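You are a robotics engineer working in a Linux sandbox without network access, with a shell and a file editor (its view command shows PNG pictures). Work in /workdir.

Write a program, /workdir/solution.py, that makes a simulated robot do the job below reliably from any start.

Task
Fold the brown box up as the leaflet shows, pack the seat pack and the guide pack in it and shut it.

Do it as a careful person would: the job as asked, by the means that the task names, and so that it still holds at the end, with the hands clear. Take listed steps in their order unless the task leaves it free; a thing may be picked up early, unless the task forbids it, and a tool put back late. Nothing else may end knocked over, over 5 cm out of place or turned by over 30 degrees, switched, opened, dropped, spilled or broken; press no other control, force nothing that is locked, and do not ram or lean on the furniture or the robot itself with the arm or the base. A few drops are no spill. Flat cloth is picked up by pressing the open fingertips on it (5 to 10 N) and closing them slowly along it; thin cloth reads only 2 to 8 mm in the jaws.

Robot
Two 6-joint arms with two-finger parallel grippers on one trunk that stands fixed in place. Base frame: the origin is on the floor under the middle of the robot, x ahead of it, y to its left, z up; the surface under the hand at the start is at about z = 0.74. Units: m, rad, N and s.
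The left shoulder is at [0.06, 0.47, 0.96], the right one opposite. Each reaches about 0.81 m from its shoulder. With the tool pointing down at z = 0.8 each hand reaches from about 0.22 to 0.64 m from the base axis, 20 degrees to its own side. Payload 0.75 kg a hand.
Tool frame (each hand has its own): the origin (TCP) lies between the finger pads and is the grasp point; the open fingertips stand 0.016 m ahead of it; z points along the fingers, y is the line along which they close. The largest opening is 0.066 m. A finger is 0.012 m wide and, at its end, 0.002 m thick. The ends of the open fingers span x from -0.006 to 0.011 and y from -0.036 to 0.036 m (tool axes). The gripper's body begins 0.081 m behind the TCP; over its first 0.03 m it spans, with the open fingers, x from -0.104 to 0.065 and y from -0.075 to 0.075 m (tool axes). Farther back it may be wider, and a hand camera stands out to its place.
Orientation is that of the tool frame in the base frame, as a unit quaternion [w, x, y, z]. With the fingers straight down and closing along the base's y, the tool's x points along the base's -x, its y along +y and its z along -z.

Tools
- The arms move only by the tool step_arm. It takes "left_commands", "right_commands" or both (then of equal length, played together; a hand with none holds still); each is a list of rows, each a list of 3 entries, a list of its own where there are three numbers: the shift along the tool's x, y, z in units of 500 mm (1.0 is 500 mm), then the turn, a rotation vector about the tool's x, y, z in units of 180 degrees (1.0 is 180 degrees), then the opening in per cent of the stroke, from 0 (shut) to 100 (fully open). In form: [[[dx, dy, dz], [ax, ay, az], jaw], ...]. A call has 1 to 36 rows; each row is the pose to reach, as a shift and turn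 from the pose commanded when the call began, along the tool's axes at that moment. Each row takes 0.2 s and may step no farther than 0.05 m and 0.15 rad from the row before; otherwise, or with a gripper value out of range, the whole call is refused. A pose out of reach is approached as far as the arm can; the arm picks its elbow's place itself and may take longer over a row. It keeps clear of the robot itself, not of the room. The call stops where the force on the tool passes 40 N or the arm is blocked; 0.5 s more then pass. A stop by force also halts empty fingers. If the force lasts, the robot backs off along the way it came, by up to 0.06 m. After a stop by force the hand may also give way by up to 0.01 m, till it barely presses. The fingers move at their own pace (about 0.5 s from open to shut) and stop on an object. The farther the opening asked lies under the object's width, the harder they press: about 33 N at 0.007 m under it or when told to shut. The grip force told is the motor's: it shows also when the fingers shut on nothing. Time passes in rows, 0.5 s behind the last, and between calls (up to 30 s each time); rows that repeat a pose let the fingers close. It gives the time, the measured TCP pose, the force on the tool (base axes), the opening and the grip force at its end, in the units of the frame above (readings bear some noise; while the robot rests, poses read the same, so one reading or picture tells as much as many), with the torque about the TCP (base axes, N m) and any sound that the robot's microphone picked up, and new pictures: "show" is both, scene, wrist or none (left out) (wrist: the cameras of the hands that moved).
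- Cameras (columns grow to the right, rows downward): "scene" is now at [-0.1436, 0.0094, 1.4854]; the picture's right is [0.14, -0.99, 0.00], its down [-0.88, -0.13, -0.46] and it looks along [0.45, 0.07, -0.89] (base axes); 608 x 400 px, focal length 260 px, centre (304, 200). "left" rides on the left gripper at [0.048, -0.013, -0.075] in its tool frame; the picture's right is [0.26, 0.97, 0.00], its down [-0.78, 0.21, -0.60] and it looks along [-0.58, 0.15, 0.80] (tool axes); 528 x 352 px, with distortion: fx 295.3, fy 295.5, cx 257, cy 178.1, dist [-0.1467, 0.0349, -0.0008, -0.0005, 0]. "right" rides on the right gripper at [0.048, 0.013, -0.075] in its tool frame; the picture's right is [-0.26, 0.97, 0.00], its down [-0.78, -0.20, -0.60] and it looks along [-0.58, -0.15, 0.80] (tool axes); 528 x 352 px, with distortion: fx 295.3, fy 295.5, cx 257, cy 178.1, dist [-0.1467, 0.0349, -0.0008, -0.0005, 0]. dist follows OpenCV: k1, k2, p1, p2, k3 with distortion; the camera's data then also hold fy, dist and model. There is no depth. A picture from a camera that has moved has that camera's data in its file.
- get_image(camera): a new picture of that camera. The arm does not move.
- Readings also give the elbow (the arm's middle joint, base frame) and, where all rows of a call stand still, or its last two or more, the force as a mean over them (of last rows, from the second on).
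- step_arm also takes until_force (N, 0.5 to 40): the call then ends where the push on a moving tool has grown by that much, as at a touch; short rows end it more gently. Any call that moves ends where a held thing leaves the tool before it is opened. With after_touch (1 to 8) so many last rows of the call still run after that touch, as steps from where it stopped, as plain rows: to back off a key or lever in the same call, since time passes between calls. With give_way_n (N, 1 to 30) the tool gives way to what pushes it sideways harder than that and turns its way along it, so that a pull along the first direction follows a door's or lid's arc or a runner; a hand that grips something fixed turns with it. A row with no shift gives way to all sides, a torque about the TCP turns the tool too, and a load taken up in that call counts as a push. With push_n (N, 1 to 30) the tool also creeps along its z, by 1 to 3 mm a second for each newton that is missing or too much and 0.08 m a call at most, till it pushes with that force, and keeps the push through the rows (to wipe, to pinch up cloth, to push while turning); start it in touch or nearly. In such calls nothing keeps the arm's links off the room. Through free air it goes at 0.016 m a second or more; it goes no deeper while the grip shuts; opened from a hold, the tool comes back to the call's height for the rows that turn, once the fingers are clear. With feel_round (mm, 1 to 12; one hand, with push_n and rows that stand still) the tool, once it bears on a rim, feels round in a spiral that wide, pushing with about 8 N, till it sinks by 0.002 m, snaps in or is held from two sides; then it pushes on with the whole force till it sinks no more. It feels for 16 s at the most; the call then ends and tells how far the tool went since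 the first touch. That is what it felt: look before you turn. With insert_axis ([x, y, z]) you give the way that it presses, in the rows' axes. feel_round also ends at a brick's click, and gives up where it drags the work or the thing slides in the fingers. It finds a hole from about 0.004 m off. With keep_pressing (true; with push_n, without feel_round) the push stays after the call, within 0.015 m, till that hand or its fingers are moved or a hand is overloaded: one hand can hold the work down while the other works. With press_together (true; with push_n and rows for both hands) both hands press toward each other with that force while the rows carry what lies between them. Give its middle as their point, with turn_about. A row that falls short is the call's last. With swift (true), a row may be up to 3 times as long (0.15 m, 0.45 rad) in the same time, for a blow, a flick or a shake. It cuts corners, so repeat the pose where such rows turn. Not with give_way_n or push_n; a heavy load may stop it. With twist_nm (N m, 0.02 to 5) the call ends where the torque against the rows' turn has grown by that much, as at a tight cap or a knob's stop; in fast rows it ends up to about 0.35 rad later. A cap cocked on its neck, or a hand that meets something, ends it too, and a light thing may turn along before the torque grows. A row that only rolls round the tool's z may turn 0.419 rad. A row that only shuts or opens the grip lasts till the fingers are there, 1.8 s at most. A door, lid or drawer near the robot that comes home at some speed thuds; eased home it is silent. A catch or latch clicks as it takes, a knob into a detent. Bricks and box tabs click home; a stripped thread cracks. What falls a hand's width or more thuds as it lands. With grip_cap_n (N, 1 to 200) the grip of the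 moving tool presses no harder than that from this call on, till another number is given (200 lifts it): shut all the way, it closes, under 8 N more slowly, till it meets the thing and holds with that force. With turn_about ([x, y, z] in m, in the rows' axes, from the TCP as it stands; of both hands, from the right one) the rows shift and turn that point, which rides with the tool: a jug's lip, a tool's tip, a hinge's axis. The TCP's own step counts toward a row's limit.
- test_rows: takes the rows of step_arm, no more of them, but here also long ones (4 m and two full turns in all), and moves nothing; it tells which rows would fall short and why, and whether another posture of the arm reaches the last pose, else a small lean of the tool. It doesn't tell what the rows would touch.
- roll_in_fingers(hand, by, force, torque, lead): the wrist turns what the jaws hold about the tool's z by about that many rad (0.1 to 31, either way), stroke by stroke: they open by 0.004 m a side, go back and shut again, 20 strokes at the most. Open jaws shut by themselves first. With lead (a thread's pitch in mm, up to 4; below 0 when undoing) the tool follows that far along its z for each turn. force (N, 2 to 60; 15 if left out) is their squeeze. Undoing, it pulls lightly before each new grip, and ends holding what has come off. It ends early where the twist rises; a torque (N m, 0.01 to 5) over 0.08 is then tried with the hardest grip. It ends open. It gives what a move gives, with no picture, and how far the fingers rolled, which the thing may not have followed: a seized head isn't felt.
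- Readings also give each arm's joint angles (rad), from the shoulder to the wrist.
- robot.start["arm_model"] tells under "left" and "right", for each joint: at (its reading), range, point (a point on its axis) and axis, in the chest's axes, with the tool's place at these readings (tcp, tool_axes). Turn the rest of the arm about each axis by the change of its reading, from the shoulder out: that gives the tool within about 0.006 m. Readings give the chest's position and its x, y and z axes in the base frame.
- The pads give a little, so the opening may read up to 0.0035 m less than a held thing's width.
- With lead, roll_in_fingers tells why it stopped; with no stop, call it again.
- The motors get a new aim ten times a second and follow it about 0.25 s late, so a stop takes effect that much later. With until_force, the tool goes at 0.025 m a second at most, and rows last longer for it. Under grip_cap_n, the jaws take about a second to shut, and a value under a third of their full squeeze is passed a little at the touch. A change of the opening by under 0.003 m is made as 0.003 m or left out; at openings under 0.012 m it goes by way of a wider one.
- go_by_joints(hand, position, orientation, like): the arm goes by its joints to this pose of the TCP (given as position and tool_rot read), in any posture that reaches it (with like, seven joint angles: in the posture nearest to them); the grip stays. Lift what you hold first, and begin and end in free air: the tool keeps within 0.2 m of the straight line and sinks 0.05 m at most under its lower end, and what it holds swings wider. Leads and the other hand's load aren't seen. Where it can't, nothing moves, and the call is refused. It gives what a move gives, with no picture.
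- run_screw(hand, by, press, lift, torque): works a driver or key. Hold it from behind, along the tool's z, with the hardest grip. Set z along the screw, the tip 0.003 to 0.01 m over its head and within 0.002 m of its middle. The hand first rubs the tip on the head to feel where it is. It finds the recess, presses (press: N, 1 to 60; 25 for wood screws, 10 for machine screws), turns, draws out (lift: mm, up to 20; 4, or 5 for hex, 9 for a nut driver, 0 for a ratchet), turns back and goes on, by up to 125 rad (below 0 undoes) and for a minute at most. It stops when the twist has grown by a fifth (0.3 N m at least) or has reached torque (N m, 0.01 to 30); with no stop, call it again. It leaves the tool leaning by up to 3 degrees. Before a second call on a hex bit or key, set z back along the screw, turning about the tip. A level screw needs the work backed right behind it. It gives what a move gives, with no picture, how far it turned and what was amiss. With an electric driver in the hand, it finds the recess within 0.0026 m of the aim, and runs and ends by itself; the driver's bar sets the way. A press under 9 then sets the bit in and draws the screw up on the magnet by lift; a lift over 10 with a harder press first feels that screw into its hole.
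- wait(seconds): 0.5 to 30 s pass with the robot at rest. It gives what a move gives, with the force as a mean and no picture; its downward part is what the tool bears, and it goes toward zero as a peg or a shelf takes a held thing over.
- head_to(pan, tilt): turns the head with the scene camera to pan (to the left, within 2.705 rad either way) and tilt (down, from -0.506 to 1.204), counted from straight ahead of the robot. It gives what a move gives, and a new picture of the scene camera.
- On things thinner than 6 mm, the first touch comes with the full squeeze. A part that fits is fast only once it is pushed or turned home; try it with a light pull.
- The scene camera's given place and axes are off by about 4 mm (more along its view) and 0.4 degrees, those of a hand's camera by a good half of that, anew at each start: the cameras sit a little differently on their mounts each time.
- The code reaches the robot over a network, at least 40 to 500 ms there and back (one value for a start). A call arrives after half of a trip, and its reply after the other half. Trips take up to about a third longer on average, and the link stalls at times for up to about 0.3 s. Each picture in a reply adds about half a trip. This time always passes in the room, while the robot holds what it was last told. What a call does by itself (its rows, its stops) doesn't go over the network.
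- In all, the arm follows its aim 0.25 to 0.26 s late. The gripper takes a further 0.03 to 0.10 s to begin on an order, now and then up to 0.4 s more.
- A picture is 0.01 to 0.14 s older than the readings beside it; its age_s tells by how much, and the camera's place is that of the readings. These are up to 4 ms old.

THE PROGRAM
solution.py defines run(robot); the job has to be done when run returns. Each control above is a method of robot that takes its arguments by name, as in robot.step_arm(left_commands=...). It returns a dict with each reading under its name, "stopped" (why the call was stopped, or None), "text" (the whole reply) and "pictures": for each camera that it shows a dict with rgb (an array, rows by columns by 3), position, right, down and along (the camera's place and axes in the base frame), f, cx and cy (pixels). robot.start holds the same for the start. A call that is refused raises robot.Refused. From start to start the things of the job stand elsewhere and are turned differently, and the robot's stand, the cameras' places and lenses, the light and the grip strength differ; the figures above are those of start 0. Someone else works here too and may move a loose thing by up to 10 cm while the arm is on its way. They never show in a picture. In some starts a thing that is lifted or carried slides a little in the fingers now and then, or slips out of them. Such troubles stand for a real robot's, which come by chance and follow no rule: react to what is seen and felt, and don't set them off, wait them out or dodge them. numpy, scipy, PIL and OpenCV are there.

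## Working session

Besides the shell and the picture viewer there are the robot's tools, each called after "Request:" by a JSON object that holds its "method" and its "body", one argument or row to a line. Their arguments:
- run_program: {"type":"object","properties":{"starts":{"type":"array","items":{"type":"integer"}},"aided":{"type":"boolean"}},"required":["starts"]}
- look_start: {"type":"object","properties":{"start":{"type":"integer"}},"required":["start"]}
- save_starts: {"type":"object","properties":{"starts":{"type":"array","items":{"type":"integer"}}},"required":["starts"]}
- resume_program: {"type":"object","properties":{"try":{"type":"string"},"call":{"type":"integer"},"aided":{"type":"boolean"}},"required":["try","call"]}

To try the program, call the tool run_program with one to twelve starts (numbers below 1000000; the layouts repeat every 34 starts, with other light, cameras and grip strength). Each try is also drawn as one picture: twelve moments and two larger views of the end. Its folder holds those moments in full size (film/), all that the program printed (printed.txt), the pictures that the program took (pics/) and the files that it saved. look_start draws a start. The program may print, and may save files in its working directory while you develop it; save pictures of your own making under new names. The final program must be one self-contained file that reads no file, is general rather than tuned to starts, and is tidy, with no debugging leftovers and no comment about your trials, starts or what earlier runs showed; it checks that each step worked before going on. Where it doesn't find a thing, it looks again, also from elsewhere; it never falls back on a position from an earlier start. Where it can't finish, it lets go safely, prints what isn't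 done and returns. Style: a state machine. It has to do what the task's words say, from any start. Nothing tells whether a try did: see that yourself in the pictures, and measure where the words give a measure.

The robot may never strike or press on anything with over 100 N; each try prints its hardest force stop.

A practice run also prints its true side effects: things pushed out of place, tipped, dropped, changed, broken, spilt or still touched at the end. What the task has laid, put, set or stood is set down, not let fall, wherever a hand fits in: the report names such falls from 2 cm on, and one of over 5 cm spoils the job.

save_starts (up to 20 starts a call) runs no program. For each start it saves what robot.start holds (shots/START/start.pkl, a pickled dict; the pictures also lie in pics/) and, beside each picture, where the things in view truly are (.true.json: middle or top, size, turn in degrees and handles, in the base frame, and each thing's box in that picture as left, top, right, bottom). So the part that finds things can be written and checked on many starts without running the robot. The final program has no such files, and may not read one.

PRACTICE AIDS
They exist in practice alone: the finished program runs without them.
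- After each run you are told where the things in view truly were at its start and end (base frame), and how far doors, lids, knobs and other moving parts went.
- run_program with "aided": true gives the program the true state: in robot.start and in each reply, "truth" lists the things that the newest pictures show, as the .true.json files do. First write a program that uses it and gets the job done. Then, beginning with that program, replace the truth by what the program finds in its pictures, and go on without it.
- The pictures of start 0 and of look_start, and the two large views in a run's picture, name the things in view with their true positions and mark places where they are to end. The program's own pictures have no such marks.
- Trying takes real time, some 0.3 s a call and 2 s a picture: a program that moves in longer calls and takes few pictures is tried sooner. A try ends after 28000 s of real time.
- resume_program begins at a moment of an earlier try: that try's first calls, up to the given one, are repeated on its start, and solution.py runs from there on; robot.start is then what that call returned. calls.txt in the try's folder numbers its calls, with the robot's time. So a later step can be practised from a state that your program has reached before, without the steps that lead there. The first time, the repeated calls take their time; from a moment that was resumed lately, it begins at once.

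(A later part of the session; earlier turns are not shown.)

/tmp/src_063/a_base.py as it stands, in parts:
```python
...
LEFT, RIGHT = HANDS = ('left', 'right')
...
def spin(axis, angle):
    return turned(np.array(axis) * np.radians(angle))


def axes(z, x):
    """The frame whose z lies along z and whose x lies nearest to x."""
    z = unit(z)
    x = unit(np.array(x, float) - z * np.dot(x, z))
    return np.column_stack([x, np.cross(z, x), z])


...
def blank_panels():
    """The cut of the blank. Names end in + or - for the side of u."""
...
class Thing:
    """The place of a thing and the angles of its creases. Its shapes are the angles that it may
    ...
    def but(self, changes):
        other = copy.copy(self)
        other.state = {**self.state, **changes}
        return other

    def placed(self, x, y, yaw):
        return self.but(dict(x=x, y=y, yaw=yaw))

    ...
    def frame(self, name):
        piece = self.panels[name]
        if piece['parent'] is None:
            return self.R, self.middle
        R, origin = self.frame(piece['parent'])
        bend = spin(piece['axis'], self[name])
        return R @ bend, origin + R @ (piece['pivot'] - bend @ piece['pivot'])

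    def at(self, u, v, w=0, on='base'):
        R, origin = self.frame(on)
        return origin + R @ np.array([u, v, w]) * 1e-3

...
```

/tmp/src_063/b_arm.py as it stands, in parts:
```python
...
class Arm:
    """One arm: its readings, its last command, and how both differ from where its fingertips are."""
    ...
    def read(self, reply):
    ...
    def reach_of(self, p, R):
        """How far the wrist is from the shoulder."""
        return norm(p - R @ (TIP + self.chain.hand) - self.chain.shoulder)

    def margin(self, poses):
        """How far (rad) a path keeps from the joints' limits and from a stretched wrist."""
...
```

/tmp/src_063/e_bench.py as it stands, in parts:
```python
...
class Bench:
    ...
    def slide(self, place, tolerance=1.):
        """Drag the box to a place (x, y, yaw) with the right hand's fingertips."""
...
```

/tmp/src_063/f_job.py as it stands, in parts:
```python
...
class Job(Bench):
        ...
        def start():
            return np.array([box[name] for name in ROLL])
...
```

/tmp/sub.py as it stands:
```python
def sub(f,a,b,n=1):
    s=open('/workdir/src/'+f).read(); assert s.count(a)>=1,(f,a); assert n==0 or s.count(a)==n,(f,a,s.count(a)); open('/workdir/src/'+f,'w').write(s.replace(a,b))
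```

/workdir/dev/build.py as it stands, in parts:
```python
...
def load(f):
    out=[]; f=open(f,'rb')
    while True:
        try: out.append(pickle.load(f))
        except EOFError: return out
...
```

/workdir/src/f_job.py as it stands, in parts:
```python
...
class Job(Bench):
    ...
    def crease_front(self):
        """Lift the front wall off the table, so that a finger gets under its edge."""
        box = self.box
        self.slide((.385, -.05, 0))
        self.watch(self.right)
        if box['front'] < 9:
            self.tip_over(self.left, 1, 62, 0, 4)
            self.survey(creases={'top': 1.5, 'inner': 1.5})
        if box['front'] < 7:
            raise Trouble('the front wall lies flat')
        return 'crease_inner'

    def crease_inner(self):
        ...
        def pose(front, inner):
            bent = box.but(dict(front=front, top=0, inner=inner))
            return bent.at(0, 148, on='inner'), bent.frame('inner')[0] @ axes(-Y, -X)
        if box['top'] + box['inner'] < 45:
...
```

```bash
cd /workdir && cat src/c_sight.py; cat dev/wrap.py dev/build.py dev/sum.sh
```

```text
# ---------------------------------------------------------------- seeing

NEAR = 0.02                                                # nothing nearer to a camera is drawn
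CELL = 0.004                                               # of the plan view of the table
PLAN = np.stack(np.broadcast_arrays(np.arange(0, .95, CELL)[:, None], np.arange(-.9, .7, CELL), TABLE), -1)
WORKSPACE = cuboid((.28, .6), (-.6, .33), [TABLE])
PLATE = cuboid((0, .187), (-.6, .6), (.775, .833))          # on which the arms stand


def sample(image, pixels):
    flat = np.asarray(pixels, np.float32).reshape(len(pixels), -1, 2)
    return cv2.remap(image, flat[..., 0], flat[..., 1], cv2.INTER_LINEAR).reshape(pixels.shape[:-1])


class View:
    """One picture, freed of its distortion, and the place of the camera that took it."""

    def __init__(self, camera, picture, arm=None):
        self.camera, self.arm, self.f = camera, arm, picture['f']
        self.given = np.array(picture['position'], float), orthonormal([picture[k] for k in ('right', 'down', 'along')])
        self.origin, self.R = self.given
        rgb = np.asarray(picture['rgb'])
        rim = 24 if 'dist' in picture else 0
        self.shape = rgb.shape[0] + 2 * rim, rgb.shape[1] + 2 * rim
        self.centre = np.array([picture['cx'], picture['cy']]) + rim
        lens = np.array([[self.f, 0, picture['cx']], [0, picture.get('fy', self.f), picture['cy']], [0, 0, 1]])
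        ideal = np.array([[self.f, 0, self.centre[0]], [0, self.f, self.centre[1]], [0, 0, 1]])
        maps = cv2.initUndistortRectifyMap(lens, np.array(picture.get('dist', [0] * 5), float), None, ideal,
                                           self.shape[::-1], cv2.CV_32FC1)
        colour = cv2.remap(cv2.GaussianBlur(rgb.astype(np.float32), (0, 0), .6), *maps, cv2.INTER_LINEAR)
        tone = np.log((colour + 10) / (285 - colour))      # undoes the paling of bright colours
        self.warmth = (tone @ [1, -.6, -.4]).astype(np.float32)
        self.green = (tone @ [-.5, 1, -.5]).astype(np.float32)
        self.light = colour.mean(2)
        self.inside = cv2.erode(cv2.remap(np.ones(rgb.shape[:2], np.uint8), *maps, cv2.INTER_NEAREST),
                                np.ones((5, 5)), borderValue=0) > 0
        self.dark = self.light < .45 * np.percentile(self.light[self.inside], 85)
        if arm:
            self.q = arm.q

    def place(self, mount, offset=None):
        """Put the camera where errors of its mount and of the arm's joints take it."""
        origin, R = self.given
        if self.arm:
            p0, R0 = self.arm.chain.forward(self.q)[:2]
            p1, R1, self.joint_points, self.joint_axes = self.arm.chain.forward(self.q + offset)
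            origin, R = p1 + R1 @ R0.T @ (origin - p0), R1 @ R0.T @ R
        self.origin, self.R = origin + R @ mount[:3], R @ turned(mount[3:])

    def project(self, points):
        seen = (points - self.origin) @ self.R
        return self.f * seen[..., :2] / np.maximum(seen[..., 2:], 1e-3) + self.centre

    def hull(self, solid):
        """The corners of a convex solid that make its outline in the picture, in order."""
        depth = (solid - self.origin) @ self.R[:, 2] - NEAR
        ahead = depth > 0
        if not ahead.any():
            return solid[:0]
        if not ahead.all():
            share = (depth[ahead, None] / (depth[ahead, None] - depth[~ahead]))[..., None]
            solid = np.r_[solid[ahead], (solid[ahead, None] * (1 - share) + solid[~ahead] * share).reshape(-1, 3)]
        return solid[cv2.convexHull(self.project(solid).astype(np.float32), returnPoints=False).ravel()]

    def fill(self, hulls):
        mask = np.zeros(self.shape, np.uint8)
        for hull in hulls:
            if len(hull):
                cv2.fillConvexPoly(mask, np.round(self.project(hull) * 4).astype(np.int32), 1, shift=2)
        return mask

    def mask(self, solids, grow=0):
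        mask = self.fill([self.hull(solid) for solid in solids])
        return cv2.dilate(mask, np.ones((2 * grow + 1,) * 2)) > 0

    def classify(self, thing, hidden, anywhere):
        """Score each pixel from 1, coloured like the thing, to -1; 0 is for what tells nothing."""
        known, solids = self.inside & ~hidden, thing.solids().values()
        tone = thing.tint[0] * self.warmth + thing.tint[1] * self.green
        self.known = known
        if anywhere:
            inner = outer = tone[known & ~self.dark & self.mask([WORKSPACE])]
        else:
            within, around = self.mask(solids), self.mask(solids, 40 if self.arm else 12)
            inner, outer = (tone[known & ~self.dark & part] for part in (within, around & ~within))
        if len(outer) < 100:
            self.score = np.zeros(self.shape, np.float32)
            return
        low = np.percentile(outer, 30 if len(thing.panels) > 1 else 55)
        low = np.median(outer[np.abs(outer - low) < .2])
        inner = inner[inner > low + .3]
        high = np.median(inner) if len(inner) > 20 else low + .7
        score = np.clip((tone - low) / np.clip((high - low) / 2, .22, .55) - 1, -1, 1)
        shade = cv2.morphologyEx((self.dark & (score < 0)).astype(np.uint8), cv2.MORPH_OPEN, np.ones((5, 5)))
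        self.score = (score * (known & (cv2.dilate(shade, np.ones((5, 5))) == 0))).astype(np.float32)

    def plans(self):
        """Plan views of the table with the scores for the thing, and with those for bare table."""
        greens = self.green[self.known & self.mask([WORKSPACE])]
        level = np.percentile(greens, 70) if len(greens) else 0
        bare = (np.clip(1 + (self.green - level) / .08, -1, 1) * self.known).astype(np.float32)
        ahead = (PLAN - self.origin) @ self.R[:, 2] > NEAR
        return [sample(image, self.project(PLAN)) * ahead for image in (self.score, bare)]

    def match(self, thing, plans):
        """Where the thing, turned as it is, best matches the plan views, and how well."""
        shadows = [(self.origin + (solid - self.origin) * ((TABLE - self.origin[2]) / (solid[:, 2:] - self.origin[2]))
                    - thing.middle)[:, 1::-1] / CELL for solid in thing.solids().values()]
        first = np.floor(np.vstack(shadows).min(0)) - 6
        shape = np.zeros((np.vstack(shadows).max(0) - first + 7).astype(int)[::-1], np.uint8)
        for shadow in shadows:
            cv2.fillConvexPoly(shape, cv2.convexHull(np.round((shadow - first) * 4).astype(np.int32)), 1, shift=2)
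        shape = shape.astype(np.float32)
        ring = (cv2.dilate(shape, np.ones((9, 9))) - shape) / 2
        merits = [cv2.matchTemplate(plan, template, cv2.TM_CCORR) for plan, template in zip(plans, (shape - ring, ring))]
        _, merit, _, best = cv2.minMaxLoc(sum(merits))
        x, y = PLAN[0, 0, :2] + (best - first)[::-1] * CELL
        return merit, thing.placed(x, y, thing['yaw']).state

    def outline(self, thing):
        """Points along the thing's outline: their panel, place, pixel and outward normal."""
        hulls = {name: self.hull(solid) for name, solid in thing.solids().items()}
        self.covered = self.fill(hulls.values())
        start, end = np.vstack(list(hulls.values())), np.vstack([np.roll(h, -1, 0) for h in hulls.values()])
        owner = np.repeat(np.arange(len(hulls)), [len(h) for h in hulls.values()])
        count = (np.linalg.norm(end - start, axis=1) / .005).astype(int)
        edge = np.repeat(np.arange(len(count)), count)
        share = (np.arange(len(edge)) - np.repeat(np.cumsum(count) - count, count) + .5) / count[edge]
        points = start[edge] + (end - start)[edge] * share[:, None]
        pixels, along = self.project(points), (self.project(end) - self.project(start))[edge]
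        normals = along[:, ::-1] * [1, -1] / np.maximum(np.linalg.norm(along, axis=1), 1e-6)[:, None]
        keep = (pixels > 3).all(1) & (pixels < np.array(self.shape[::-1]) - 4).all(1)
        beside = np.round(pixels[keep] + 2.2 * normals[keep]).astype(int)
        keep[keep] = self.covered[beside[:, 1], beside[:, 0]] == 0
        return owner[edge][keep], points[keep], pixels[keep], normals[keep]

    def edges(self, pixels, normals, radius):
        """How far out along each normal the thing's colour ends, and how clearly."""
        pitch = max(radius / 8, .5)
        reach, side = int(round(radius / pitch)), max(3, int(round(2 / pitch)))
        line = np.arange(-reach - side + .5, reach + side) * pitch
        image = self.score if pitch < 1.5 else cv2.blur(self.score, (int(pitch) | 1,) * 2)
        profile = sample(image, pixels[:, None] + line[:, None] * normals[:, None])
        sums = np.c_[np.zeros(len(pixels)), np.cumsum(profile, 1)]
        means = (sums[:, side:] - sums[:, :-side]) / side
        inner, outer = means[:, :-side], means[:, side:]
        shifts = np.arange(-reach, reach + 1) * pitch
        step = (inner - outer) / 2 * ((inner > .15) & (outer < -.1))
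        best = np.argmax(step * (1 - .3 * (shifts / radius) ** 2), 1)
        rows = np.arange(len(best))
        window = best[:, None] + np.arange(2 * side)
        top, bottom = profile[rows, best][:, None], profile[rows, best + 2 * side - 1][:, None]
        share = np.clip((profile[rows[:, None], window] - bottom) / np.maximum(top - bottom, .3), 0, 1)
        known = np.abs(profile[:, reach:reach + 2 * side]).min(1) > 0
        return shifts[best] + (share.sum(1) - side) * pitch, step[rows, best], known


class Sight:
    """A Kalman filter over the things, the joints' offsets and the cameras' mounts.

    It fits the things' outlines to pictures. Each camera also has small errors that hold only
    for the posture of its last look."""

    OFFSETS = np.radians([.8, .8, .8, 2.5, 1.5, 3.])
    POSTURE = {SCENE: np.repeat([.0007, .0007], 3), **dict.fromkeys(HANDS, np.radians([.1, .1, .15, .4, .3, .4]))}

    def __init__(self, arms, things):
        self.arms, self.things = arms, things
        spread = {('mount', SCENE): np.repeat([.005, .008], 3), ('posture', SCENE): self.POSTURE[SCENE]}
        for hand in HANDS:
            spread['mount', hand] = np.repeat([.0025, .004], 3)
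            spread['offsets', hand], spread['posture', hand] = self.OFFSETS, self.POSTURE[hand]
        for thing in things:
            spread[thing.name] = np.r_[.01, .01, .0005, 5., np.full(len(thing.keys) - 4, .1)]
        ends = np.cumsum([len(values) for values in spread.values()])
        self.index = {key: np.arange(end - len(values), end) for (key, values), end in zip(spread.items(), ends)}
        self.P = np.diag(np.concatenate(list(spread.values())) ** 2)
        self.x = np.zeros(len(self.P))
        self.known = set()

    def forget(self, index, spread):
        self.P[index, :] = self.P[:, index] = 0
        self.P[index, index] = np.square(spread)

    def loosen(self, thing, shift=0., turn=0., creases=()):
        """The thing may have moved, taken any of its shapes, and bent these creases within their spreads."""
        index, spreads = self.index[thing.name], dict(creases)
        self.P[index[[0, 1, 3]], index[[0, 1, 3]]] += np.square([shift, shift, turn])
        for name in set().union(*thing.shapes):
            spreads[name] = 3 + np.ptp([thing.but(shape)[name] for shape in thing.shapes + [{}]]) / 2
        for name, spread in spreads.items():
            self.forget(index[thing.keys.index(name)], spread)

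    def remount(self, camera):
        self.P[self.index['mount', camera], self.index['mount', camera]] += np.repeat([.002, .004], 3) ** 2

    def touch(self, arm, miss):
        """The fingertips rest on a known surface, but are taken to be this much higher."""
        slope = np.zeros(len(self.x))
        for kind in ('offsets', 'posture'):
            slope[self.index[kind, arm.name]] = arm.chain.jacobian(arm.q + arm.offset, TIP)[2]
        gain = self.P @ slope / (slope @ self.P @ slope + .0006 ** 2)
        self.x, self.P = self.x - gain * miss, self.P - np.outer(gain, slope @ self.P)
        arm.offset = self.joint_offsets(self.x, arm.name)

    def joint_offsets(self, x, hand):
        return x[self.index['offsets', hand]] + x[self.index['posture', hand]]

    def arrange(self, x, thing, views):
        for view in views:
            mount = x[self.index['mount', view.camera]]
            if view.arm:
                view.place(mount, self.joint_offsets(x, view.camera))
            else:
                view.place(mount + x[self.index['posture', SCENE]])
        return thing.but(dict(zip(thing.keys, x[self.index[thing.name]])))

    def slopes(self, thing, view, owner, points, pixels, normals):
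        """How far each outline point moves along its normal, in pixels, with each unknown."""
        depth = (points - view.origin) @ view.R[:, 2]
        push = np.c_[normals * view.f, -((pixels - view.centre) * normals).sum(1)] / depth[:, None] @ view.R.T
        moment = np.cross(points, push)

        def about(pivot, axis):
            return moment @ axis - push @ np.cross(axis, pivot)
        J, index = np.zeros((len(points), len(self.x))), self.index[thing.name]
        J[:, index[:3]], J[:, index[3]] = push, np.radians(about(thing.middle, Z))
        for i, crease in zip(index[4:], thing.keys[4:]):
            (R, origin), piece = thing.frame(crease), thing.panels[crease]
            carried = np.array([thing.carries(crease, name) for name in thing.panels])[owner]
            J[:, i] = np.radians(about(origin + R @ piece['pivot'], R @ piece['axis'])) * carried
        J[:, self.index['mount', view.camera]] = -np.c_[push @ view.R, (moment - np.cross(view.origin, push)) @ view.R]
        if view.arm:
            joints = -np.column_stack([about(*joint) for joint in zip(view.joint_points, view.joint_axes)])
            J[:, self.index['offsets', view.camera]] = J[:, self.index['posture', view.camera]] = joints
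        else:
            J[:, self.index['posture', SCENE]] = J[:, self.index['mount', SCENE]]
        return J, view.f / depth * 1e-3

    def descend(self, thing, views, prior, x):
        """Fit the outline from one first guess, from wide searches to narrow ones."""
        information, P = np.linalg.inv(self.P), self.P
        for widest in (40, 28, 20, 14, 10, 7, 5, 4, 3, 3):
            now, H, g, fits = self.arrange(x, thing, views), information.copy(), information @ (prior - x), []
            for view in views:
                owner, points, pixels, normals = view.outline(now)
                if len(points) < 4:
                    continue
                J, scale = self.slopes(now, view, owner, points, pixels, normals)
                radius = np.clip(2.5 * np.sqrt(np.percentile(((J @ self.P) * J).sum(1), 80)), 3, widest)
                miss, clear, known = view.edges(pixels, normals, radius)
                noise = np.hypot(.3 + radius / 15, .5 * scale)
                weight = np.clip(2 * clear - .3, 0, 1) / (1 + (miss / (.25 * radius + noise)) ** 2) ** 2 / (3 * noise ** 2)
                H += (J.T * weight) @ J
                g += J.T @ (weight * miss)
                fits += list(((clear > .3) & (np.abs(miss) < 1 + 1.5 * scale))[known])
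            P = np.linalg.inv(H)
            x = x + P @ g
        now, cover = self.arrange(x, thing, views), 0.
        for view in views:
            view.outline(now)
            cover += (view.score * view.covered).sum() * (norm(now.middle - view.origin) / view.f * 1e3) ** 2
        surprise = (x - prior) @ information @ (x - prior)
        return dict(x=x, P=P, merit=cover + 15 * (2 * sum(fits) - len(fits)) - 10 * surprise, surprise=surprise,
                    support=np.mean(fits) if len(fits) > 12 else 0., count=len(fits))

    def prepare(self, thing, views, anywhere=False):
        """Mask what may hide the thing or be taken for it, and score the pixels."""
        self.x[self.index[thing.name]] = [thing[key] for key in thing.keys]
        self.arrange(self.x, thing, views)
        others = [solid for other in self.known if other is not thing for solid in other.solids().values()
                  if solid[:, 2].max() > thing['z'] or (solid.min(0) > thing.middle).any()
                  or (solid.max(0) < thing.middle)[:2].any() or anywhere]
        for view in views:
            robot = [solid for arm in self.arms.values()
                     for solid in (arm.solids()[:6] if arm is view.arm else arm.solids() + arm.links())]
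            hidden = view.mask(robot + [PLATE], 4 if view.arm else 2) | view.mask(others, 3 if view.arm else 1)
            view.classify(thing, hidden, anywhere)

    def search(self, thing, view, guesses):
        """These guesses, each moved to where it matches the view best; the best come first."""
        self.prepare(thing, [view], True)
        plans = view.plans()
        matches = [view.match(thing.but(guess), plans) for guess in guesses]
        return [state for _, state in sorted(matches, key=lambda match: -match[0])]

    def locate(self, thing, view):
        """Find a thing that may lie anywhere and be turned any way. Tells whether it was found."""
        several, state, index = len(thing.panels) > 1, thing.state, self.index[thing.name]
        yaws = range(-180, 180, 8) if several else range(-90, 90, 30)
        guesses = self.search(thing, view, [{**shape, 'yaw': yaw} for yaw in yaws for shape in thing.shapes])
        thing.state = guesses[0]
        self.forget(index[[0, 1, 3]], [.015, .015, 8 if several else 60])
        self.loosen(thing)
        if not self.fit(thing, [view], guesses[:3] if several else [{'yaw': guess['yaw']} for guess in guesses]):
            thing.state = state
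            return False
        self.known.add(thing)
        return True

    def clearance(self, view, thing):
        """How far each cell of the plan view lies from anything but the bare table and this thing."""
        self.prepare(thing, [view], True)
        view.known &= ~view.mask(thing.solids().values(), 3)
        blocked = cv2.blur(view.plans()[1], (9, 9)) < -.1
        return cv2.distanceTransform((~blocked).astype(np.uint8), cv2.DIST_L2, 5) * CELL

    def fit(self, thing, views, guesses=({},), least=.6):
        """Update all from these views. Tells whether the thing's outline was found in them."""
        for view in views:
            self.x[self.index['posture', view.camera]] = 0
            self.forget(self.index['posture', view.camera], self.POSTURE[view.camera])
        self.prepare(thing, views)
        trials = []
        for guess in guesses:
            x = self.x.copy()
            x[self.index[thing.name]] = [thing.but(guess)[key] for key in thing.keys]
            trials.append(self.descend(thing, views, self.x, x))
        self.last = best = max(trials, key=lambda trial: trial['merit'])
        if best['support'] < least:
            return False
        self.x, self.P = best['x'], (best['P'] + best['P'].T) / 2
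        thing.state, thing.shapes = self.arrange(self.x, thing, views).state, [{}]
        for hand, arm in self.arms.items():
            arm.offset = self.joint_offsets(self.x, hand)
        return True



# ================================================================ development wrapper
import pickle, sys, traceback, os, time
np.set_printoptions(suppress=True, linewidth=200, precision=2)
NAMES={'front':'front wall','top':'wall top','inner':'inner wall','back':'back wall','lid':'lid','flap':'lid flap','side+':'left side','side-':'right side','front ear+':'left front ear','front ear-':'right front ear','back ear+':'left back ear','back ear-':'right back ear','wing+':'left lid wing','wing-':'right lid wing'}
def short(k): return k.replace('front ear','fe').replace('back ear','be')
def true_box(truth,box):
    T={t['name'].replace('brown box ',''):t for t in truth}
    if 'brown box' not in T: return box.but({k:T[n]['now'] for k,n in NAMES.items() if n in T})
    b=T['brown box']; out=box.placed(b['centre'][0],b['centre'][1],b['yaw']-180).but({k:T[n]['now'] for k,n in NAMES.items() if n in T}).but({'z':.7415,'tilt':b['tilt']})
    A=[];B=[]
    for k,n in NAMES.items():
        if n in T and k in('front','back','side+','side-'): A.append(box.panels[k]['pivot']); B.append(T[n]['pivot'])
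    if len(A)>=3:
        A=np.array(A+[[0,0,0]]);B=np.array(B+[b['centre']]); R=Rotation.align_vectors(B-B.mean(0),A-A.mean(0))[0].as_matrix(); t=B.mean(0)-R@A.mean(0)
        y=np.degrees(np.arctan2(R[1,0],R[0,0])); out=out.placed(t[0],t[1],out['yaw']+np.clip(wrap(y-out['yaw'],180),-.5,.5))
    return out.but({'yaw':wrap(out['yaw'],180)})
class Log:
    def __init__(s,robot):
        s.robot=robot; s.start=robot.start; s.Refused=robot.Refused; s.f=open('log.pkl','wb'); s.n=0; s.t=0; s.notes=[]; s.tb=Thing('box',blank_panels(),0); s.T={}; s.said={}; s.note('start',{},robot.start)
    def note(s,name,k,r):
        s.t=r.get('time_s',s.t); s.tb=true_box(r.get('truth',[]),s.tb); s.T.update({t['name']:t for t in r.get('truth',[])})
        s.notes+=[l for l in r.get('text','').split('\n') if re.search('heard',l)]+(['STOP '+r['stopped'][:60]] if r.get('stopped') else [])
        if 'left_position' in r: s.last=r
        q=dict(r); q['pictures']={c:{**p,'rgb':cv2.imencode('.png',np.asarray(p['rgb']))[1]} for c,p in r.get('pictures',{}).items()}
        pickle.dump((name,k,q,s.n),s.f); s.f.flush()
    def __getattr__(s,name):
        fn=getattr(s.robot,name)
        def call(**k):
            r=fn(**k); s.n+=1; s.note(name,k,r); return r
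        return call
def fmt(v,d=0): return '['+' '.join('%.*f'%(d,x) for x in v)+']'
def tip_force(a):
    mid,half=a.slack(a.q); e=a.q-a.chain.inverse(*a.command,a.q)[0]-mid; w=1/(half*STIFFNESS)
    return np.linalg.lstsq(a.chain.jacobian(a.q+a.offset,TIP)[:3].T*w[:,None],-e*STIFFNESS*w,rcond=None)[0]
ARM=('offset','low','high','jaw','command','goal','drag','force')
OWN=('rig','left','right','hands','box','packs','sight')
def snapshot(j):
    return dict(arms={a.name:{k:getattr(a,k) for k in ARM} for a in j.hands},things=[t.state for t in j.sight.things],shapes=[t.shapes for t in j.sight.things],clicks=j.rig.clicks,x=j.sight.x,P=j.sight.P,known=[t.name for t in j.sight.known],own={k:v for k,v in vars(j).items() if k not in OWN and not callable(v) and not isinstance(v,Thing)})
def restore(j,s):
    for a in j.hands: vars(a).update(s['arms'][a.name])
    for t,st in zip(j.sight.things,s['things']): t.state=dict(st)
    for t,st in zip(j.sight.things,s.get('shapes',[])): t.shapes=st
    j.rig.clicks=s.get('clicks',0)
    if 'shapes' not in s:
        a,b=[j.sight.index[t.name] for t in j.packs]; j.packs[0].state,j.packs[1].state=j.packs[1].state,j.packs[0].state
    j.sight.x,j.sight.P=s['x'].copy(),s['P'].copy(); j.sight.known={t for t in j.sight.things if t.name in s["known"]}; vars(j).update(s['own'])
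class Enough(Exception): pass
def run(robot):
    if not globals().get('LOUD'): sys.stdout.flush(); sys.stdout=open('out.txt','w',buffering=1)
    L=Log(robot); j=Job(L); first='look'; keep=open('states.pkl','wb'); fits=open('fits.pkl','wb'); marks=open('marks.pkl','wb'); t0=time.time()
    if RESUME: L.n,first,s=pickle.loads(RESUME); restore(j,s)
    def who():
        f=sys._getframe(2); out=[]
        while f and len(out)<2:
            n=f.f_code.co_name
            if n not in('_run_module_as_main',"_run_code","run_path","play","see",'travel','track','wrapped','run','send','fit','locate') and n[0]!='<': out.append(n)
            f=f.f_back
        return '.'.join(out[::-1])
    def changes():
        b=L.tb; t=' '.join('%s %.0f'%(short(k),b[k]) for k in NAMES if abs(b[k]-L.said.get(k,0))>(.9 if k=='top' else 1.5)); L.said.update({k:b[k] for k in NAMES if abs(b[k]-L.said.get(k,0))>(.9 if k=='top' else 1.5)})
        pose=np.array([b['x']*1e3,b['y']*1e3,b['yaw']])
        if (np.abs(pose-L.said.get('pose',0))>[1.5,1.5,1]).any(): t='box%s '%fmt(pose)+t; L.said['pose']=pose
        if b.state.get('tilt',0)>1: t+=' tilt %d'%b['tilt']
        t+=' '+' '.join(L.notes); L.notes.clear(); return t
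    play=Path.play
    def played(path,*a,**k):
        try: play(path,*a,**k)
        finally:
            pickle.dump((L.n,snapshot(j)),marks); marks.flush()
            h=path.hand; b=j.box; print('  m',L.n,who(),h.name[0]+fmt(b.local(h.pose()[0]),1),'e'+fmt((h.pose()[0]-path.p)@b.R*1e3),'F'+fmt(tip_force(h)@b.R),'w%.1f'%h.width,changes())
    Path.play=played
    fit=Sight.fit
    def fitted(S,thing,views,guesses=({},),*a,**k):
        pickle.dump((L.n,thing.name,[v.camera for v in views],list(guesses),snapshot(j),L.tb.state),fits); fits.flush(); was=thing.but({})
        ok=fit(S,thing,views,guesses,*a,**k); t=''
        if thing is j.box: b=L.tb; t=' '.join('%s %.0f/%.0f'%(short(k),thing[k],b[k]) for k in NAMES if abs(thing[k]-b[k])>3); half=180
        else: T=L.T.get(thing.name,{'centre':[0,0,0],'yaw':0}); b=thing.placed(*T['centre'][:2],T['yaw']); half=90
        print(' v',L.n,who(),thing.name[:5],''.join(v.camera[0] for v in views),'ok' if ok else 'FAIL','%.2f/%d s%.0f'%(S.last['support'],S.last['count'],S.last['surprise']),'moved'+fmt([*((thing.middle-was.middle)[:2]*1e3),thing['yaw']-was['yaw']]),
              'err'+fmt([*((thing.middle-b.middle)[:2]*1e3),wrap(thing['yaw']-b['yaw'],half)],1) if L.T else fmt([*(thing.middle[:2]*1e3),thing['yaw']])+' '.join('%s %.0f'%(short(k),thing[k]) for k in thing.keys[4:] if abs(thing[k]-was[k])>3),t if L.T else '','|',changes())
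        pickle.dump((L.n,snapshot(j)),marks); marks.flush()
        return ok
    Sight.fit=fitted
    for name in STATES:
        def wrapped(name=name,f=getattr(j,name)):
            pickle.dump((L.n,name,snapshot(j)),keep); keep.flush(); print('##',L.n,name,'t %.0f real %.0f'%(L.t,time.time()-t0),changes())
            if name==UNTIL: raise Enough()
            return f()
        setattr(j,name,wrapped)
    try: j.run(first)
    except Enough: pass
    except Exception: print(traceback.format_exc())
    print('## end',L.n,'t %.0f real %.0f'%(L.t,time.time()-t0),changes(),*[fmt(np.degrees(a.offset),1) for a in j.hands])
"""build.py final | [until=STATE] [from=RUNDIR:CALL] [state=NAME] [extra=FILE] [NAME=value (upper case: a global)]"""
import sys,glob,pickle,re,py_compile
src=''.join(open(f).read() for f in sorted(glob.glob('/workdir/src/*.py'))); o=dict(a.split('=',1) for a in sys.argv[1:] if '=' in a)
def load(f):
    out=[]; f=open(f,'rb')
    while True:
        try: out.append(pickle.load(f))
        except EOFError: return out
if 'final' not in sys.argv:
    res=None
    if 'from' in o:
        run,call=o['from'].split(':'); d,=glob.glob('/workdir/runs/%s'%run) or glob.glob('/workdir/runs/%s_*'%run); call=int(call)
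        S=[s for s in load(d+'/states.pkl') if s[0]==call and s[1]==o.get('state',s[1])]
        if S: res=pickle.dumps(S[-1])
        elif not glob.glob(d+'/marks.pkl'): res=pickle.dumps((call,o['state'],[s for s in load(d+'/fits.pkl') if s[0]==call][-1][4]))
        else: res=pickle.dumps((call,o['state'],[s for s in load(d+'/marks.pkl') if s[0]==call][-1][1]))
    job=src[src.index('class Job'):]; states=['look']+sorted(set(re.findall(r"return '(\w+)'",job))-{'done','look'})+['calibrate','recover']
    if 'extra' in o: src+=open(o['extra']).read()
    src+=open('/workdir/dev/wrap.py').read()+'STATES=%r\nUNTIL=%r\nRESUME=%r\n'%(states,o.get('until'),res)+''.join('%s=%s\n'%kv for kv in o.items() if kv[0].isupper())
open('/workdir/solution.py','w').write(src); py_compile.compile('/workdir/solution.py',doraise=True); print('built')
#!/bin/bash
# sum.sh [n]: states and troubles of the last run
cd /workdir; r=$(ls -d runs/*/ | tail -1 | cut -c6-8); r=${1:-$r}
for d in runs/${r}_*; do echo "== $d $(grep '^##' $d/out.txt | awk '{printf "%s:%s ",$3,$2}')$(grep '^## end' $d/out.txt | cut -d' ' -f4-7)"; grep -E "FAIL|^[a-z_]+:|Error|Trouble|Lost" $d/out.txt | cut -c1-190 | head -${N:-8}; done
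```

```bash
cd /workdir && cat dev/dry2.py; python3 dev/dry2.py 0 -v until=crease_back 2>&1 | tail -50 | cut -c1-200
```

```text
"""dry2.py START [first state]: kinematic dry run of src/"""
import sys,os,pickle,traceback,glob,json
for f in sorted(glob.glob('/workdir/src/*.py')): exec(compile(open(f).read(),f,'exec'))
from scipy.optimize import nnls
np.set_printoptions(suppress=True,linewidth=200,precision=2)
STIFFNESS=STIFFNESS*1e6
N=int(sys.argv[1]); V='-v' in sys.argv; UNTIL=[a[6:] for a in sys.argv if a.startswith('until=')]
st=pickle.load(open('/workdir/shots/%d/start.pkl'%N,'rb')); jj=json.load(open('/workdir/shots/%d/pics/000_scene.true.json'%N)); T={t['name']:t for t in (jj if isinstance(jj,list) else [v for v in jj.values() if isinstance(v,list)][0])}
PLATE=cuboid((0.0,0.187),(-.6,.6),(.775,.833))
def dist(A,B):
    D=(A[:,None]-B[None]).reshape(-1,3)*1e3; x,_=nnls(np.vstack([D.T,np.full(len(D),1e3)]),[0,0,0,1e3],maxiter=2000); return float(np.linalg.norm(D.T@x/x.sum()))
PARTS='f f f f f f rail big wrist cam'.split()
class Fake:
    class Refused(Exception): pass
    def __init__(s):
        s.start=st; s.A={h:Arm(st,h) for h in HANDS}; s.q={h:s.A[h].q for h in HANDS}; s.cmd={h:s.A[h].command for h in HANDS}; s.w={h:66. for h in HANDS}; s.t=0; s.reset(); s.free=None; s.n=0
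    def reset(s): s.gap={}; s.room={h:9 for h in HANDS}; s.q5={h:9 for h in HANDS}; s.far={h:0 for h in HANDS}
    def true(s,h): return s.q[h]+s.A[h].slack(s.q[h])[0]
    def rep(s):
        r={'stopped':None,'text':'click' if getattr(s,'state','')=='latch_front' else '','time_s':s.t}; s.n+=1
        for h in HANDS:
            q=s.true(h); p,R=s.A[h].chain.forward(q)[:2]; x,y,z,w=Rotation.from_matrix(R).as_quat(); r.update({h+'_position':p,h+'_tool_rot':[w,x,y,z],h+'_joint angles':np.insert(q,2,0),h+'_width':s.w[h]/1e3,h+'_contact_force':[0,0,19]})
        return r
    def check(s,h):
        H={}
        for k in HANDS: a=s.A[k]; a.q=s.true(k)-(0 if not J.rig.hands[k].force.any() else s.true(k)-J.rig.hands[k].goal if k!=h else 0); a.width=s.w[k]; H[k]=list(zip(PARTS,a.solids()))
        a=s.A[h]; L=a.chain.limits; s.room[h]=min(s.room[h],np.minimum(a.q-L[:,0],L[:,1]-a.q).min()); s.q5[h]=min(s.q5[h],abs(a.q[4])); s.far[h]=max(s.far[h],a.reach_of(*a.pose()))
        def note(k,d):
            if d<s.gap.get(k,(12,))[0]: s.gap[k]=(round(d),s.n)
        o=RIGHT if h==LEFT else LEFT
        for k,A in H[h]:
            if k!='f': note(h[0]+'.'+k+'/table',(A[:,2].min()-.74)*1e3)
            for n,B in [('plate',PLATE)]+[(o[0]+'.'+x,y) for x,y in H[o]]+(list(J.box.solids().items())+[(p.name,p.corners()) for p in J.packs] if s.free else []):
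                if (np.maximum(A.min(0)-B.max(0),B.min(0)-A.max(0))<.012).all(): note(h[0]+'.'+k+'/'+n,dist(A,B))
    def step_arm(s,**k):
        h=LEFT if 'left_commands' in k else RIGHT; assert len([x for x in k if 'commands' in x])==1; p0,R0=s.cmd[h]; rows=k[h+'_commands']; assert len(rows)<=36
        for d,w,j in rows:
            s.cmd[h]=(p0+R0@np.array(d)*.5,R0@turned(np.array(w)*np.pi)); q,e=s.A[h].chain.inverse(*s.cmd[h],s.q[h])
            if abs(q-s.q[h]).max()>.6: s.gap['JUMP '+h]=((q-s.q[h]).round(1),s.n)
            if e>1e-3: s.gap['SHORT '+h]=(e,s.n)
            s.q[h]=q; s.w[h]=j*.66; s.check(h)
        s.t+=len(rows)*.2+.7; return s.rep()
    def go_by_joints(s,hand,position,orientation,like=None):
        w,x,y,z=orientation; s.cmd[hand]=(np.array(position),Rotation.from_quat([x,y,z,w]).as_matrix()); s.q[hand]=s.A[hand].chain.inverse(*s.cmd[hand],np.array(like)[JOINTS])[0]; s.t+=3; return s.rep()
    def wait(s,seconds): s.t+=seconds; return s.rep()
F=Fake(); J=Job(F); pics=[0]
def see(self,thing,*hands,creases=(),**k):
    pics[0]+=1+len(hands); sh=thing.shapes; thing.shapes=[{}]; n=list(sh[0])
    if n and n[0][:4]=='side': thing.state[n[0]]=min(85,thing[n[0]]+29)
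    elif F.state=='shut': thing.state.update(sh[0])
    else: thing.state.update(sh[-1])
Sight.fit=lambda *a:True; Sight.touch=lambda *a:None
def find(self,thing):
    t=T[thing.name]; thing.state=thing.placed(*t['centre'][:2],wrap(t['yaw']-180,180)).state; self.sight.known.add(thing)
Bench.see=see; Bench.find=find; Bench.check_grip=lambda *a:None; Rig.look=lambda *a:None; Sight.clearance=lambda *a:-np.linalg.norm(PLAN-[.44,-.46,.74],axis=2)
_t=Hand.travel
def trav(h,*a,**k):
    F.free=True
    try: _t(h,*a,**k)
    finally: F.free=None
Hand.travel=trav
state='look'; J.pending='calibrate'
while state!='done' and state not in UNTIL:
    F.state=state; F.reset(); t=F.t
    try: nxt=getattr(J,state)()
    except Exception: print(N,state,''.join(traceback.format_exc().splitlines(True)[-11:])); break
    bad=F.gap or min(F.room.values())<.1 or min(F.q5.values())<.15
    if V or bad: print(N,state,'%.0fs'%(F.t-t),' '.join('%s room %.2f q5 %.2f far %.3f;'%(h[0],F.room[h],F.q5[h],F.far[h]) for h in HANDS if F.far[h]),F.gap)
    state=nxt
if V: print('time %.0f calls %d pics %d'%(F.t,F.n,pics[0]))
0 look 6s  {}
0 calibrate 50s l room 0.43 q5 1.01 far 0.556; r room 0.77 q5 0.63 far 0.437; {}
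0 clear_table 34s l room 0.28 q5 0.65 far 0.549; {}
0 turn_blank 0s  {}
0 raise_sides 198s r room 0.21 q5 0.56 far 0.566; {}
0 fold_ears 157s l room 0.33 q5 0.54 far 0.502; r room 0.18 q5 0.49 far 0.587; {'r.big/l.rail': (7, 92)}
0 crease_front 41s l room 0.16 q5 0.29 far 0.531; r room 0.46 q5 0.64 far 0.506; {}
0 crease_inner 24s l room 0.08 q5 0.55 far 0.589; {}
0 roll_front 31s l room 0.45 q5 0.51 far 0.489; r room 0.54 q5 0.53 far 0.444; {}
0 latch_front 58s l room 0.42 q5 0.82 far 0.490; r room 0.25 q5 0.53 far 0.569; {'r.f/l.rail': (3, 144)}
time 599 calls 160 pics 110
```

```bash
cd /workdir && dev/sum.sh 063; awk '/^## .* crease_front/,/^## .* crease_back/' runs/063_start17/out.txt | head -60 | cut -c1-220
```

```text
== runs/063_start0 look:0 calibrate:5 clear_table:49 turn_blank:74 raise_sides:74 fold_ears:165 crease_front:216 roll_front:239 latch_front:258 crease_back:283 fold_lid:295 pack:340 shut:370 recover:400 look:403 shut:405 recover:419 look:422 shut:424 438:end t 1259 real 1329
 v 370 pack guide sl FAIL 0.47/45 s1 moved[0 0 0] err[8.3 -1.0 0.0]  |  
shut: the lid is not shut
shut: the lid is not shut
== runs/063_start10 look:0 calibrate:5 clear_table:49 turn_blank:74 raise_sides:74 fold_ears:150 crease_front:201 roll_front:224 latch_front:245 crease_back:269 fold_lid:281 pack:326 shut:356 recover:386 look:389 shut:391 recover:405 look:408 shut:410 recover:424 look:427 shut:429 recover:443 look:446 shut:448 462:end t 1322 real 1359
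shut: the lid is not shut
shut: the lid is not shut
shut: the lid is not shut
shut: the lid is not shut
shut: the lid is not shut
== runs/063_start12 look:0 calibrate:5 clear_table:49 turn_blank:52 raise_sides:111 fold_ears:189 crease_front:240 roll_front:263 latch_front:283 crease_back:308 fold_lid:320 pack:365 recover:387 look:394 pack:397 shut:412 441:end t 1045 real 1134
 v 387 grip.approach guide sl FAIL 0.39/62 s0 moved[0 0 0] err[-28.3 -19.1 9.7]  |  
pack: the guide pack is not where it was
 v 412 pack guide sl FAIL 0.56/36 s1 moved[0 0 0] err[1.8 -2.8 3.8]  |  
== runs/063_start17 look:0 calibrate:5 clear_table:49 turn_blank:52 raise_sides:52 fold_ears:138 crease_front:189 roll_front:212 latch_front:231 recover:261 look:264 crease_front:266 roll_front:277 latch_front:286 recover:314 look:317 crease_front:319 roll_front:320 recover:329 look:338 crease_front:340 roll_front:341 latch_front:350 recover:378 look:381 crease_front:383 roll_front:394 latch_front:403 recover:431 look:434 crease_front:436 roll_front:447 latch_front:456 484:end t 1048 real 1126
latch_front: the front wall has not latched
latch_front: the front wall has not latched
roll_front: the left hand reads a width of 16.0 mm
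latch_front: the front wall has not latched
latch_front: the front wall has not latched
latch_front: the front wall has not latched
== runs/063_start20 look:0 calibrate:5 clear_table:49 recover:55 look:62 clear_table:64 recover:66 look:71 clear_table:74 turn_blank:88 raise_sides:181 fold_ears:258 crease_front:309 roll_front:332 latch_front:351 recover:381 look:384 crease_front:386 roll_front:397 latch_front:406 recover:435 look:438 crease_front:440 roll_front:441 latch_front:450 recover:478 look:481 crease_front:483 roll_front:494 latch_front:503 recover:531 look:534 crease_front:536 roll_front:547 latch_front:556 584:end t 1278 real 1356
clear_table: the left hand reads a width of 0.0 mm
 v 66 clear_table guide s FAIL 0.00/50 s0 moved[0 0 0] err[33.3 -84.2 -2.3]  |  
clear_table: the guide pack is not where it was
latch_front: the front wall has not latched
latch_front: the front wall has not latched
latch_front: the front wall has not latched
latch_front: the front wall has not latched
latch_front: the front wall has not latched
== runs/063_start6 look:0 calibrate:5 clear_table:49 recover:54 look:61 clear_table:64 turn_blank:78 raise_sides:78 fold_ears:154 recover:182 look:192 fold_ears:194 recover:203 look:213 fold_ears:215 recover:224 look:234 fold_ears:236 recover:245 look:255 fold_ears:257 270:end t 670 real 610
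 v 54 grip.approach seat  sl FAIL 0.01/68 s0 moved[0 0 0] err[-43.5 -43.4 -1.4]  |  
clear_table: the seat pack is not where it was
fold_ears: the right hand reads a width of 0.0 mm
fold_ears: the right hand reads a width of 0.0 mm
fold_ears: the right hand reads a width of 0.0 mm
fold_ears: the right hand reads a width of 0.0 mm
fold_ears: the right hand reads a width of 0.0 mm
## 189 crease_front t 421 real 436  
  m 190 press.approach r[0.1 -16.8 42.6] e[0 0 1] F[1 2 -3] w65.9  
 v 192 press.approach brown sr ok 0.99/287 s1 moved[-0 1 0] err[3.3 5.3 0.4]  |  
  m 193 slide.press r[1.0 -9.7 2.3] e[1 0 0] F[-1 -0 -11] w65.9  
  m 194 slide.drag r[1.6 123.6 1.8] e[-2 -3 -0] F[-0 4 -13] w65.9 box[381 -61 1]  
  m 195 slide.drag r[1.7 123.5 1.8] e[0 -0 -0] F[-0 0 -12] w65.9  
 v 196 slide.drag brown s ok 0.99/209 s0 moved[-0 -3 2] err[2.4 5.4 0.1]  |  
  m 197 slide.lift r[-1.4 -6.8 70.5] e[-2 0 -1] F[-1 -3 3] w65.9  
 v 199 crease_front.slide brown sr ok 0.97/315 s0 moved[0 -0 0] err[2.5 5.3 0.1]  |  
  m 200 crease_front.watch r[-52.3 -317.6 199.1] e[0 1 1] F[-2 -1 -1] w65.9  
  m 201 grip.approach l[-86.2 47.1 55.0] e[-0 1 -2] F[0 -1 -2] w30.1  
 v 203 grip.approach brown sl ok 0.99/210 s1 moved[-0 -0 0] err[2.0 5.0 0.2]  |  
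  m 204 tip_over.grip l[-82.5 48.2 12.8] e[0 2 -5] F[0 0 -3] w1.9  
  m 205 crease_front.tip_over l[-83.7 73.3 35.7] e[-1 -2 1] F[2 0 3] w1.9 box[381 -24 -1] front 49 top 8 inner 6 side- 84 tilt 62 
  m 207 crease_front.tip_over l[-83.6 47.3 15.9] e[-1 1 -2] F[-1 2 9] w1.9 box[381 -62 1] front 26 top 1 inner 1 
  m 208 tip_over.release l[-87.6 46.2 67.2] e[-1 0 -0] F[-2 2 12] w22.9  
  m 209 survey.watch l[-36.1 321.9 197.8] e[-3 1 -1] F[-2 2 4] w65.9  
 v 212 crease_front.survey brown slr ok 0.99/724 s6 moved[-1 -2 -0] err[1.3 3.9 0.6]  |  
## 212 roll_front t 464 real 485  
  m 213 press.approach r[-20.7 -29.6 39.7] e[-1 -1 0] F[0 1 2] w65.9  
 v 215 press.approach brown sr ok 0.94/250 s1 moved[0 1 -0] err[2.2 4.1 0.4]  |  
  m 216 roll_front.press r[-19.4 -12.4 3.6] e[1 -0 0] F[-0 -0 -17] w65.9  
  m 217 roll_front.approach l[-31.1 199.6 54.4] e[-1 1 -0] F[2 -3 -2] w16.0  
 v 219 roll_front.approach brown sl ok 0.94/248 s1 moved[0 0 0] err[2.2 4.4 0.3]  |  
  m 220 roll_front l[-29.6 158.9 23.8] e[0 0 -0] F[-1 0 -7] w16.0  
  m 221 roll_front l[-29.6 151.6 35.7] e[0 -0 -2] F[-1 -0 -1] w21.1 front 34 
  m 222 roll_front l[-29.4 141.5 48.3] e[1 -1 -1] F[-0 -2 -2] w26.9 front 44 top 4 inner 3 
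  m 223 roll_front l[-29.4 129.7 57.5] e[1 -1 0] F[-0 -3 -3] w33.4 front 53 top 6 
  m 224 roll_front l[-29.4 120.3 62.6] e[2 -2 2] F[-0 -3 -2] w36.2 front 60 top 7 inner 6 
  m 225 roll_front l[-29.8 112.0 64.0] e[2 -1 2] F[0 -5 -9] w39.0 front 66 
  m 226 roll_front l[-30.2 102.0 64.9] e[2 -1 1] F[2 -8 -9] w41.9 front 74 
  m 227 roll_front l[-31.3 89.1 64.6] e[0 -1 0] F[2 -6 -8] w41.9 front 84 fe+ 89 fe- 89 
  m 228 roll_front l[-30.5 80.5 63.1] e[0 -0 -1] F[1 -6 -9] w41.8 front 90 
  m 229 roll_front l[-29.7 68.8 58.8] e[1 -0 -2] F[1 -6 -8] w41.8 top 19 inner 12 fe+ 95 fe- 95 
  m 230 roll_front l[-29.9 62.9 54.9] e[1 1 -2] F[2 -8 -11] w41.9 top 31 
  m 231 roll_front l[-30.8 60.8 33.1] e[-1 -7 4] F[-3 3 7] w13.9 top 98 inner 56 side+ 91 side- 91 fe+ 91 fe- 91 
## 231 latch_front t 499 real 528  
  m 232 latch_front l[-30.8 60.8 33.5] e[0 -0 0] F[-0 -2 -3] w14.6  
  m 233 latch_front l[-30.7 60.0 29.6] e[0 -1 8] F[1 -2 -10] w16.0  
  m 234 latch_front l[-31.0 59.6 26.7] e[-0 -0 9] F[1 -3 -10] w17.3  
  m 235 latch_front l[-31.1 59.0 23.2] e[-0 -1 8] F[1 -2 -9] w18.9  
  m 236 latch_front l[-31.0 59.8 23.5] e[0 1 0] F[-1 2 0] w18.6 inner 58 fe+ 90 fe- 90 
  m 237 latch_front.lift r[-19.6 -14.6 62.0] e[0 -0 -2] F[-1 -2 1] w65.9  
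  m 238 latch_front r[54.9 58.6 65.9] e[-0 -1 -4] F[1 2 -3] w27.0 inner 59 
 v 240 latch_front brown sr ok 0.91/234 s3 moved[-2 -1 0] err[0.9 4.6 0.2] top 54/98 inner 118/60 side+ 85/91 side- 86/91 fe- 86/90 |  
  m 241 latch_front r[56.5 65.5 50.3] e[2 -0 -2] F[-1 -0 -1] w0.0  
  m 242 latch_front r[54.7 65.1 54.2] e[1 -1 0] F[-1 -0 -1] w0.0  
  m 243 latch_front r[53.6 65.0 50.3] e[-1 -2 -3] F[-1 -0 -3] w0.0  
  m 244 latch_front r[55.2 65.9 45.0] e[0 -2 -2] F[1 3 -4] w0.0 front 88 top 97 inner 61 
  m 245 latch_front r[55.5 66.3 44.9] e[0 -1 -3] F[-1 2 -10] w0.2  
  m 246 latch_front r[55.3 66.1 44.9] e[0 -2 -3] F[-2 2 -14] w0.3  
  m 247 latch_front r[55.4 66.0 44.9] e[0 -2 -3] F[-3 3 -17] w0.6  
  m 248 latch_front l[-29.8 62.5 23.3] e[-0 -0 -0] F[-1 0 -3] w17.9  
  m 249 latch_front l[-30.2 62.6 22.2] e[-0 0 -1] F[-1 1 -2] w18.2  
  m 250 latch_front l[-30.5 62.5 21.7] e[-0 -0 -0] F[-1 1 -2] w18.6  
  m 251 latch_front l[-30.5 62.3 21.6] e[-0 -0 -0] F[-1 1 -5] w18.2  
  m 252 latch_front.release l[-54.0 65.6 65.4] e[-1 1 -1] F[-1 1 1] w33.3 inner 35 
  m 253 latch_front r[55.1 62.2 43.3] e[-0 -5 -4] F[-2 -3 -11] w0.0 box[379 -62 2]  
  m 255 latch_front r[54.8 60.5 44.9] e[0 0 2] F[1 1 -1] w0.0 front 83 top 79 side+ 88 side- 88 
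  m 256 latch_front r[56.6 -40.5 99.0] e[2 -1 -1] F[-1 -1 1] w0.0 box[377 -74 0] front 52 top 57 side+ 86 side- 86 fe+ 86 fe- 87 
```

```bash
cd /workdir && cat > /tmp/k1.py <<'E'
import sys,glob,pickle
for f in sorted(glob.glob('/workdir/src/*.py')): exec(compile(open(f).read(),f,'exec'))
np.set_printoptions(suppress=True,linewidth=200,precision=2)
st=pickle.load(open('/workdir/shots/0/start.pkl','rb')); h=Arm(st,LEFT)
box=Thing('b',blank_panels(),0)
for y in (-.07,-.05,-.03):
  for u in (0,-30):
    for roll in (0,15,-15,25,-25):
        b=box.placed(.385,y,0)
        def pose(front,inner):
            bent=b.but(dict(front=front,top=0,inner=inner)); return bent.at(u,148,on='inner'),bent.frame('inner')[0]@spin(Z,roll)@axes(-Y,-X)
        P=[pose(8,40)]; P=[(P[0][0]-P[0][1][:,2]*.04,P[0][1])]+P+[pose(0,a) for a in (60,80,100,112)]
        print(y,u,roll,' '.join('%.2f'%h.margin([p]) for p in P),'far %.3f'%max(h.reach_of(*p) for p in P))
E
python3 /tmp/k1.py
```

```text
-0.07 0 0 0.47 0.43 0.41 0.48 0.25 -0.71 far 0.606
-0.07 0 15 0.19 0.18 0.03 0.47 0.36 0.16 far 0.576
-0.07 0 -15 0.53 0.45 0.44 0.34 0.02 -1.37 far 0.636
-0.07 0 25 0.18 0.19 -0.08 0.37 0.40 0.24 far 0.556
-0.07 0 -25 0.40 0.34 0.33 0.21 -1.05 -1.83 far 0.654
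-0.07 -30 0 0.43 0.39 0.35 0.54 0.32 0.08 far 0.591
-0.07 -30 15 0.18 0.18 -0.02 0.43 0.41 0.23 far 0.562
-0.07 -30 -15 0.59 0.51 0.50 0.41 0.16 -1.01 far 0.618
-0.07 -30 25 0.22 0.23 -0.02 0.37 0.44 0.28 far 0.544
-0.07 -30 -25 0.47 0.41 0.40 0.30 -0.11 -1.45 far 0.635
-0.05 0 0 0.49 0.44 0.41 0.53 0.31 0.09 far 0.590
-0.05 0 15 0.22 0.21 0.03 0.42 0.42 0.25 far 0.558
-0.05 0 -15 0.56 0.48 0.48 0.39 0.14 -1.05 far 0.620
-0.05 0 25 0.22 0.23 -0.06 0.33 0.45 0.30 far 0.538
-0.05 0 -25 0.42 0.37 0.36 0.27 -0.72 -1.52 far 0.639
-0.05 -30 0 0.45 0.41 0.35 0.58 0.38 0.19 far 0.574
-0.05 -30 15 0.22 0.22 -0.02 0.39 0.46 0.30 far 0.544
-0.05 -30 -15 0.62 0.53 0.54 0.46 0.24 -0.20 far 0.602
-0.05 -30 25 0.25 0.27 -0.01 0.33 0.49 0.34 far 0.525
-0.05 -30 -25 0.49 0.43 0.43 0.35 0.11 -1.14 far 0.620
-0.03 0 0 0.51 0.46 0.40 0.57 0.37 0.19 far 0.573
-0.03 0 15 0.25 0.25 0.03 0.38 0.47 0.31 far 0.541
-0.03 0 -15 0.58 0.50 0.51 0.43 0.22 -0.44 far 0.605
-0.03 0 25 0.26 0.27 -0.03 0.29 0.50 0.36 far 0.520
-0.03 0 -25 0.45 0.40 0.39 0.31 0.06 -1.23 far 0.624
-0.03 -30 0 0.47 0.43 0.35 0.60 0.43 0.26 far 0.557
-0.03 -30 15 0.25 0.25 -0.01 0.35 0.51 0.36 far 0.526
-0.03 -30 -15 0.64 0.56 0.56 0.50 0.30 0.10 far 0.586
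-0.03 -30 25 0.29 0.31 0.02 0.28 0.54 0.40 far 0.507
-0.03 -30 -25 0.51 0.46 0.46 0.39 0.19 -0.50 far 0.604
```

```bash
cd /workdir && python3 - <<'E'
exec(open('/workdir/dev/sub.py').read())
sub('f_job','self.slide((.385, -.05, 0))','self.slide((.385, -.04, 0))')
sub('f_job',"bent.at(0, 148, on='inner')","bent.at(-25, 148, on='inner')")
E
cat dev/sub.py; python3 dev/dry2.py 0 -v until=fold_lid 2>&1 | tail -6 | cut -c1-200
```

```text
def sub(f,a,b,n=1):
    s=open('/workdir/src/'+f).read(); assert s.count(a)>=1,(f,a); assert n==0 or s.count(a)==n,(f,a,s.count(a)); open('/workdir/src/'+f,'w').write(s.replace(a,b))
0 crease_front 41s l room 0.16 q5 0.29 far 0.531; r room 0.46 q5 0.64 far 0.506; {}
0 crease_inner 24s l room 0.08 q5 0.55 far 0.589; {}
0 roll_front 31s l room 0.45 q5 0.51 far 0.489; r room 0.54 q5 0.53 far 0.444; {}
0 latch_front 58s l room 0.42 q5 0.82 far 0.490; r room 0.25 q5 0.53 far 0.569; {'r.f/l.rail': (3, 144)}
0 crease_back 36s r room 0.23 q5 0.32 far 0.561; {}
time 635 calls 167 pics 115Traceback (most recent call last):
  File "<stdin>", line 2, in <module>
  File "<string>", line 2, in sub
FileNotFoundError: [Errno 2] No such file or directory: '/workdir/src/f_job'
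```

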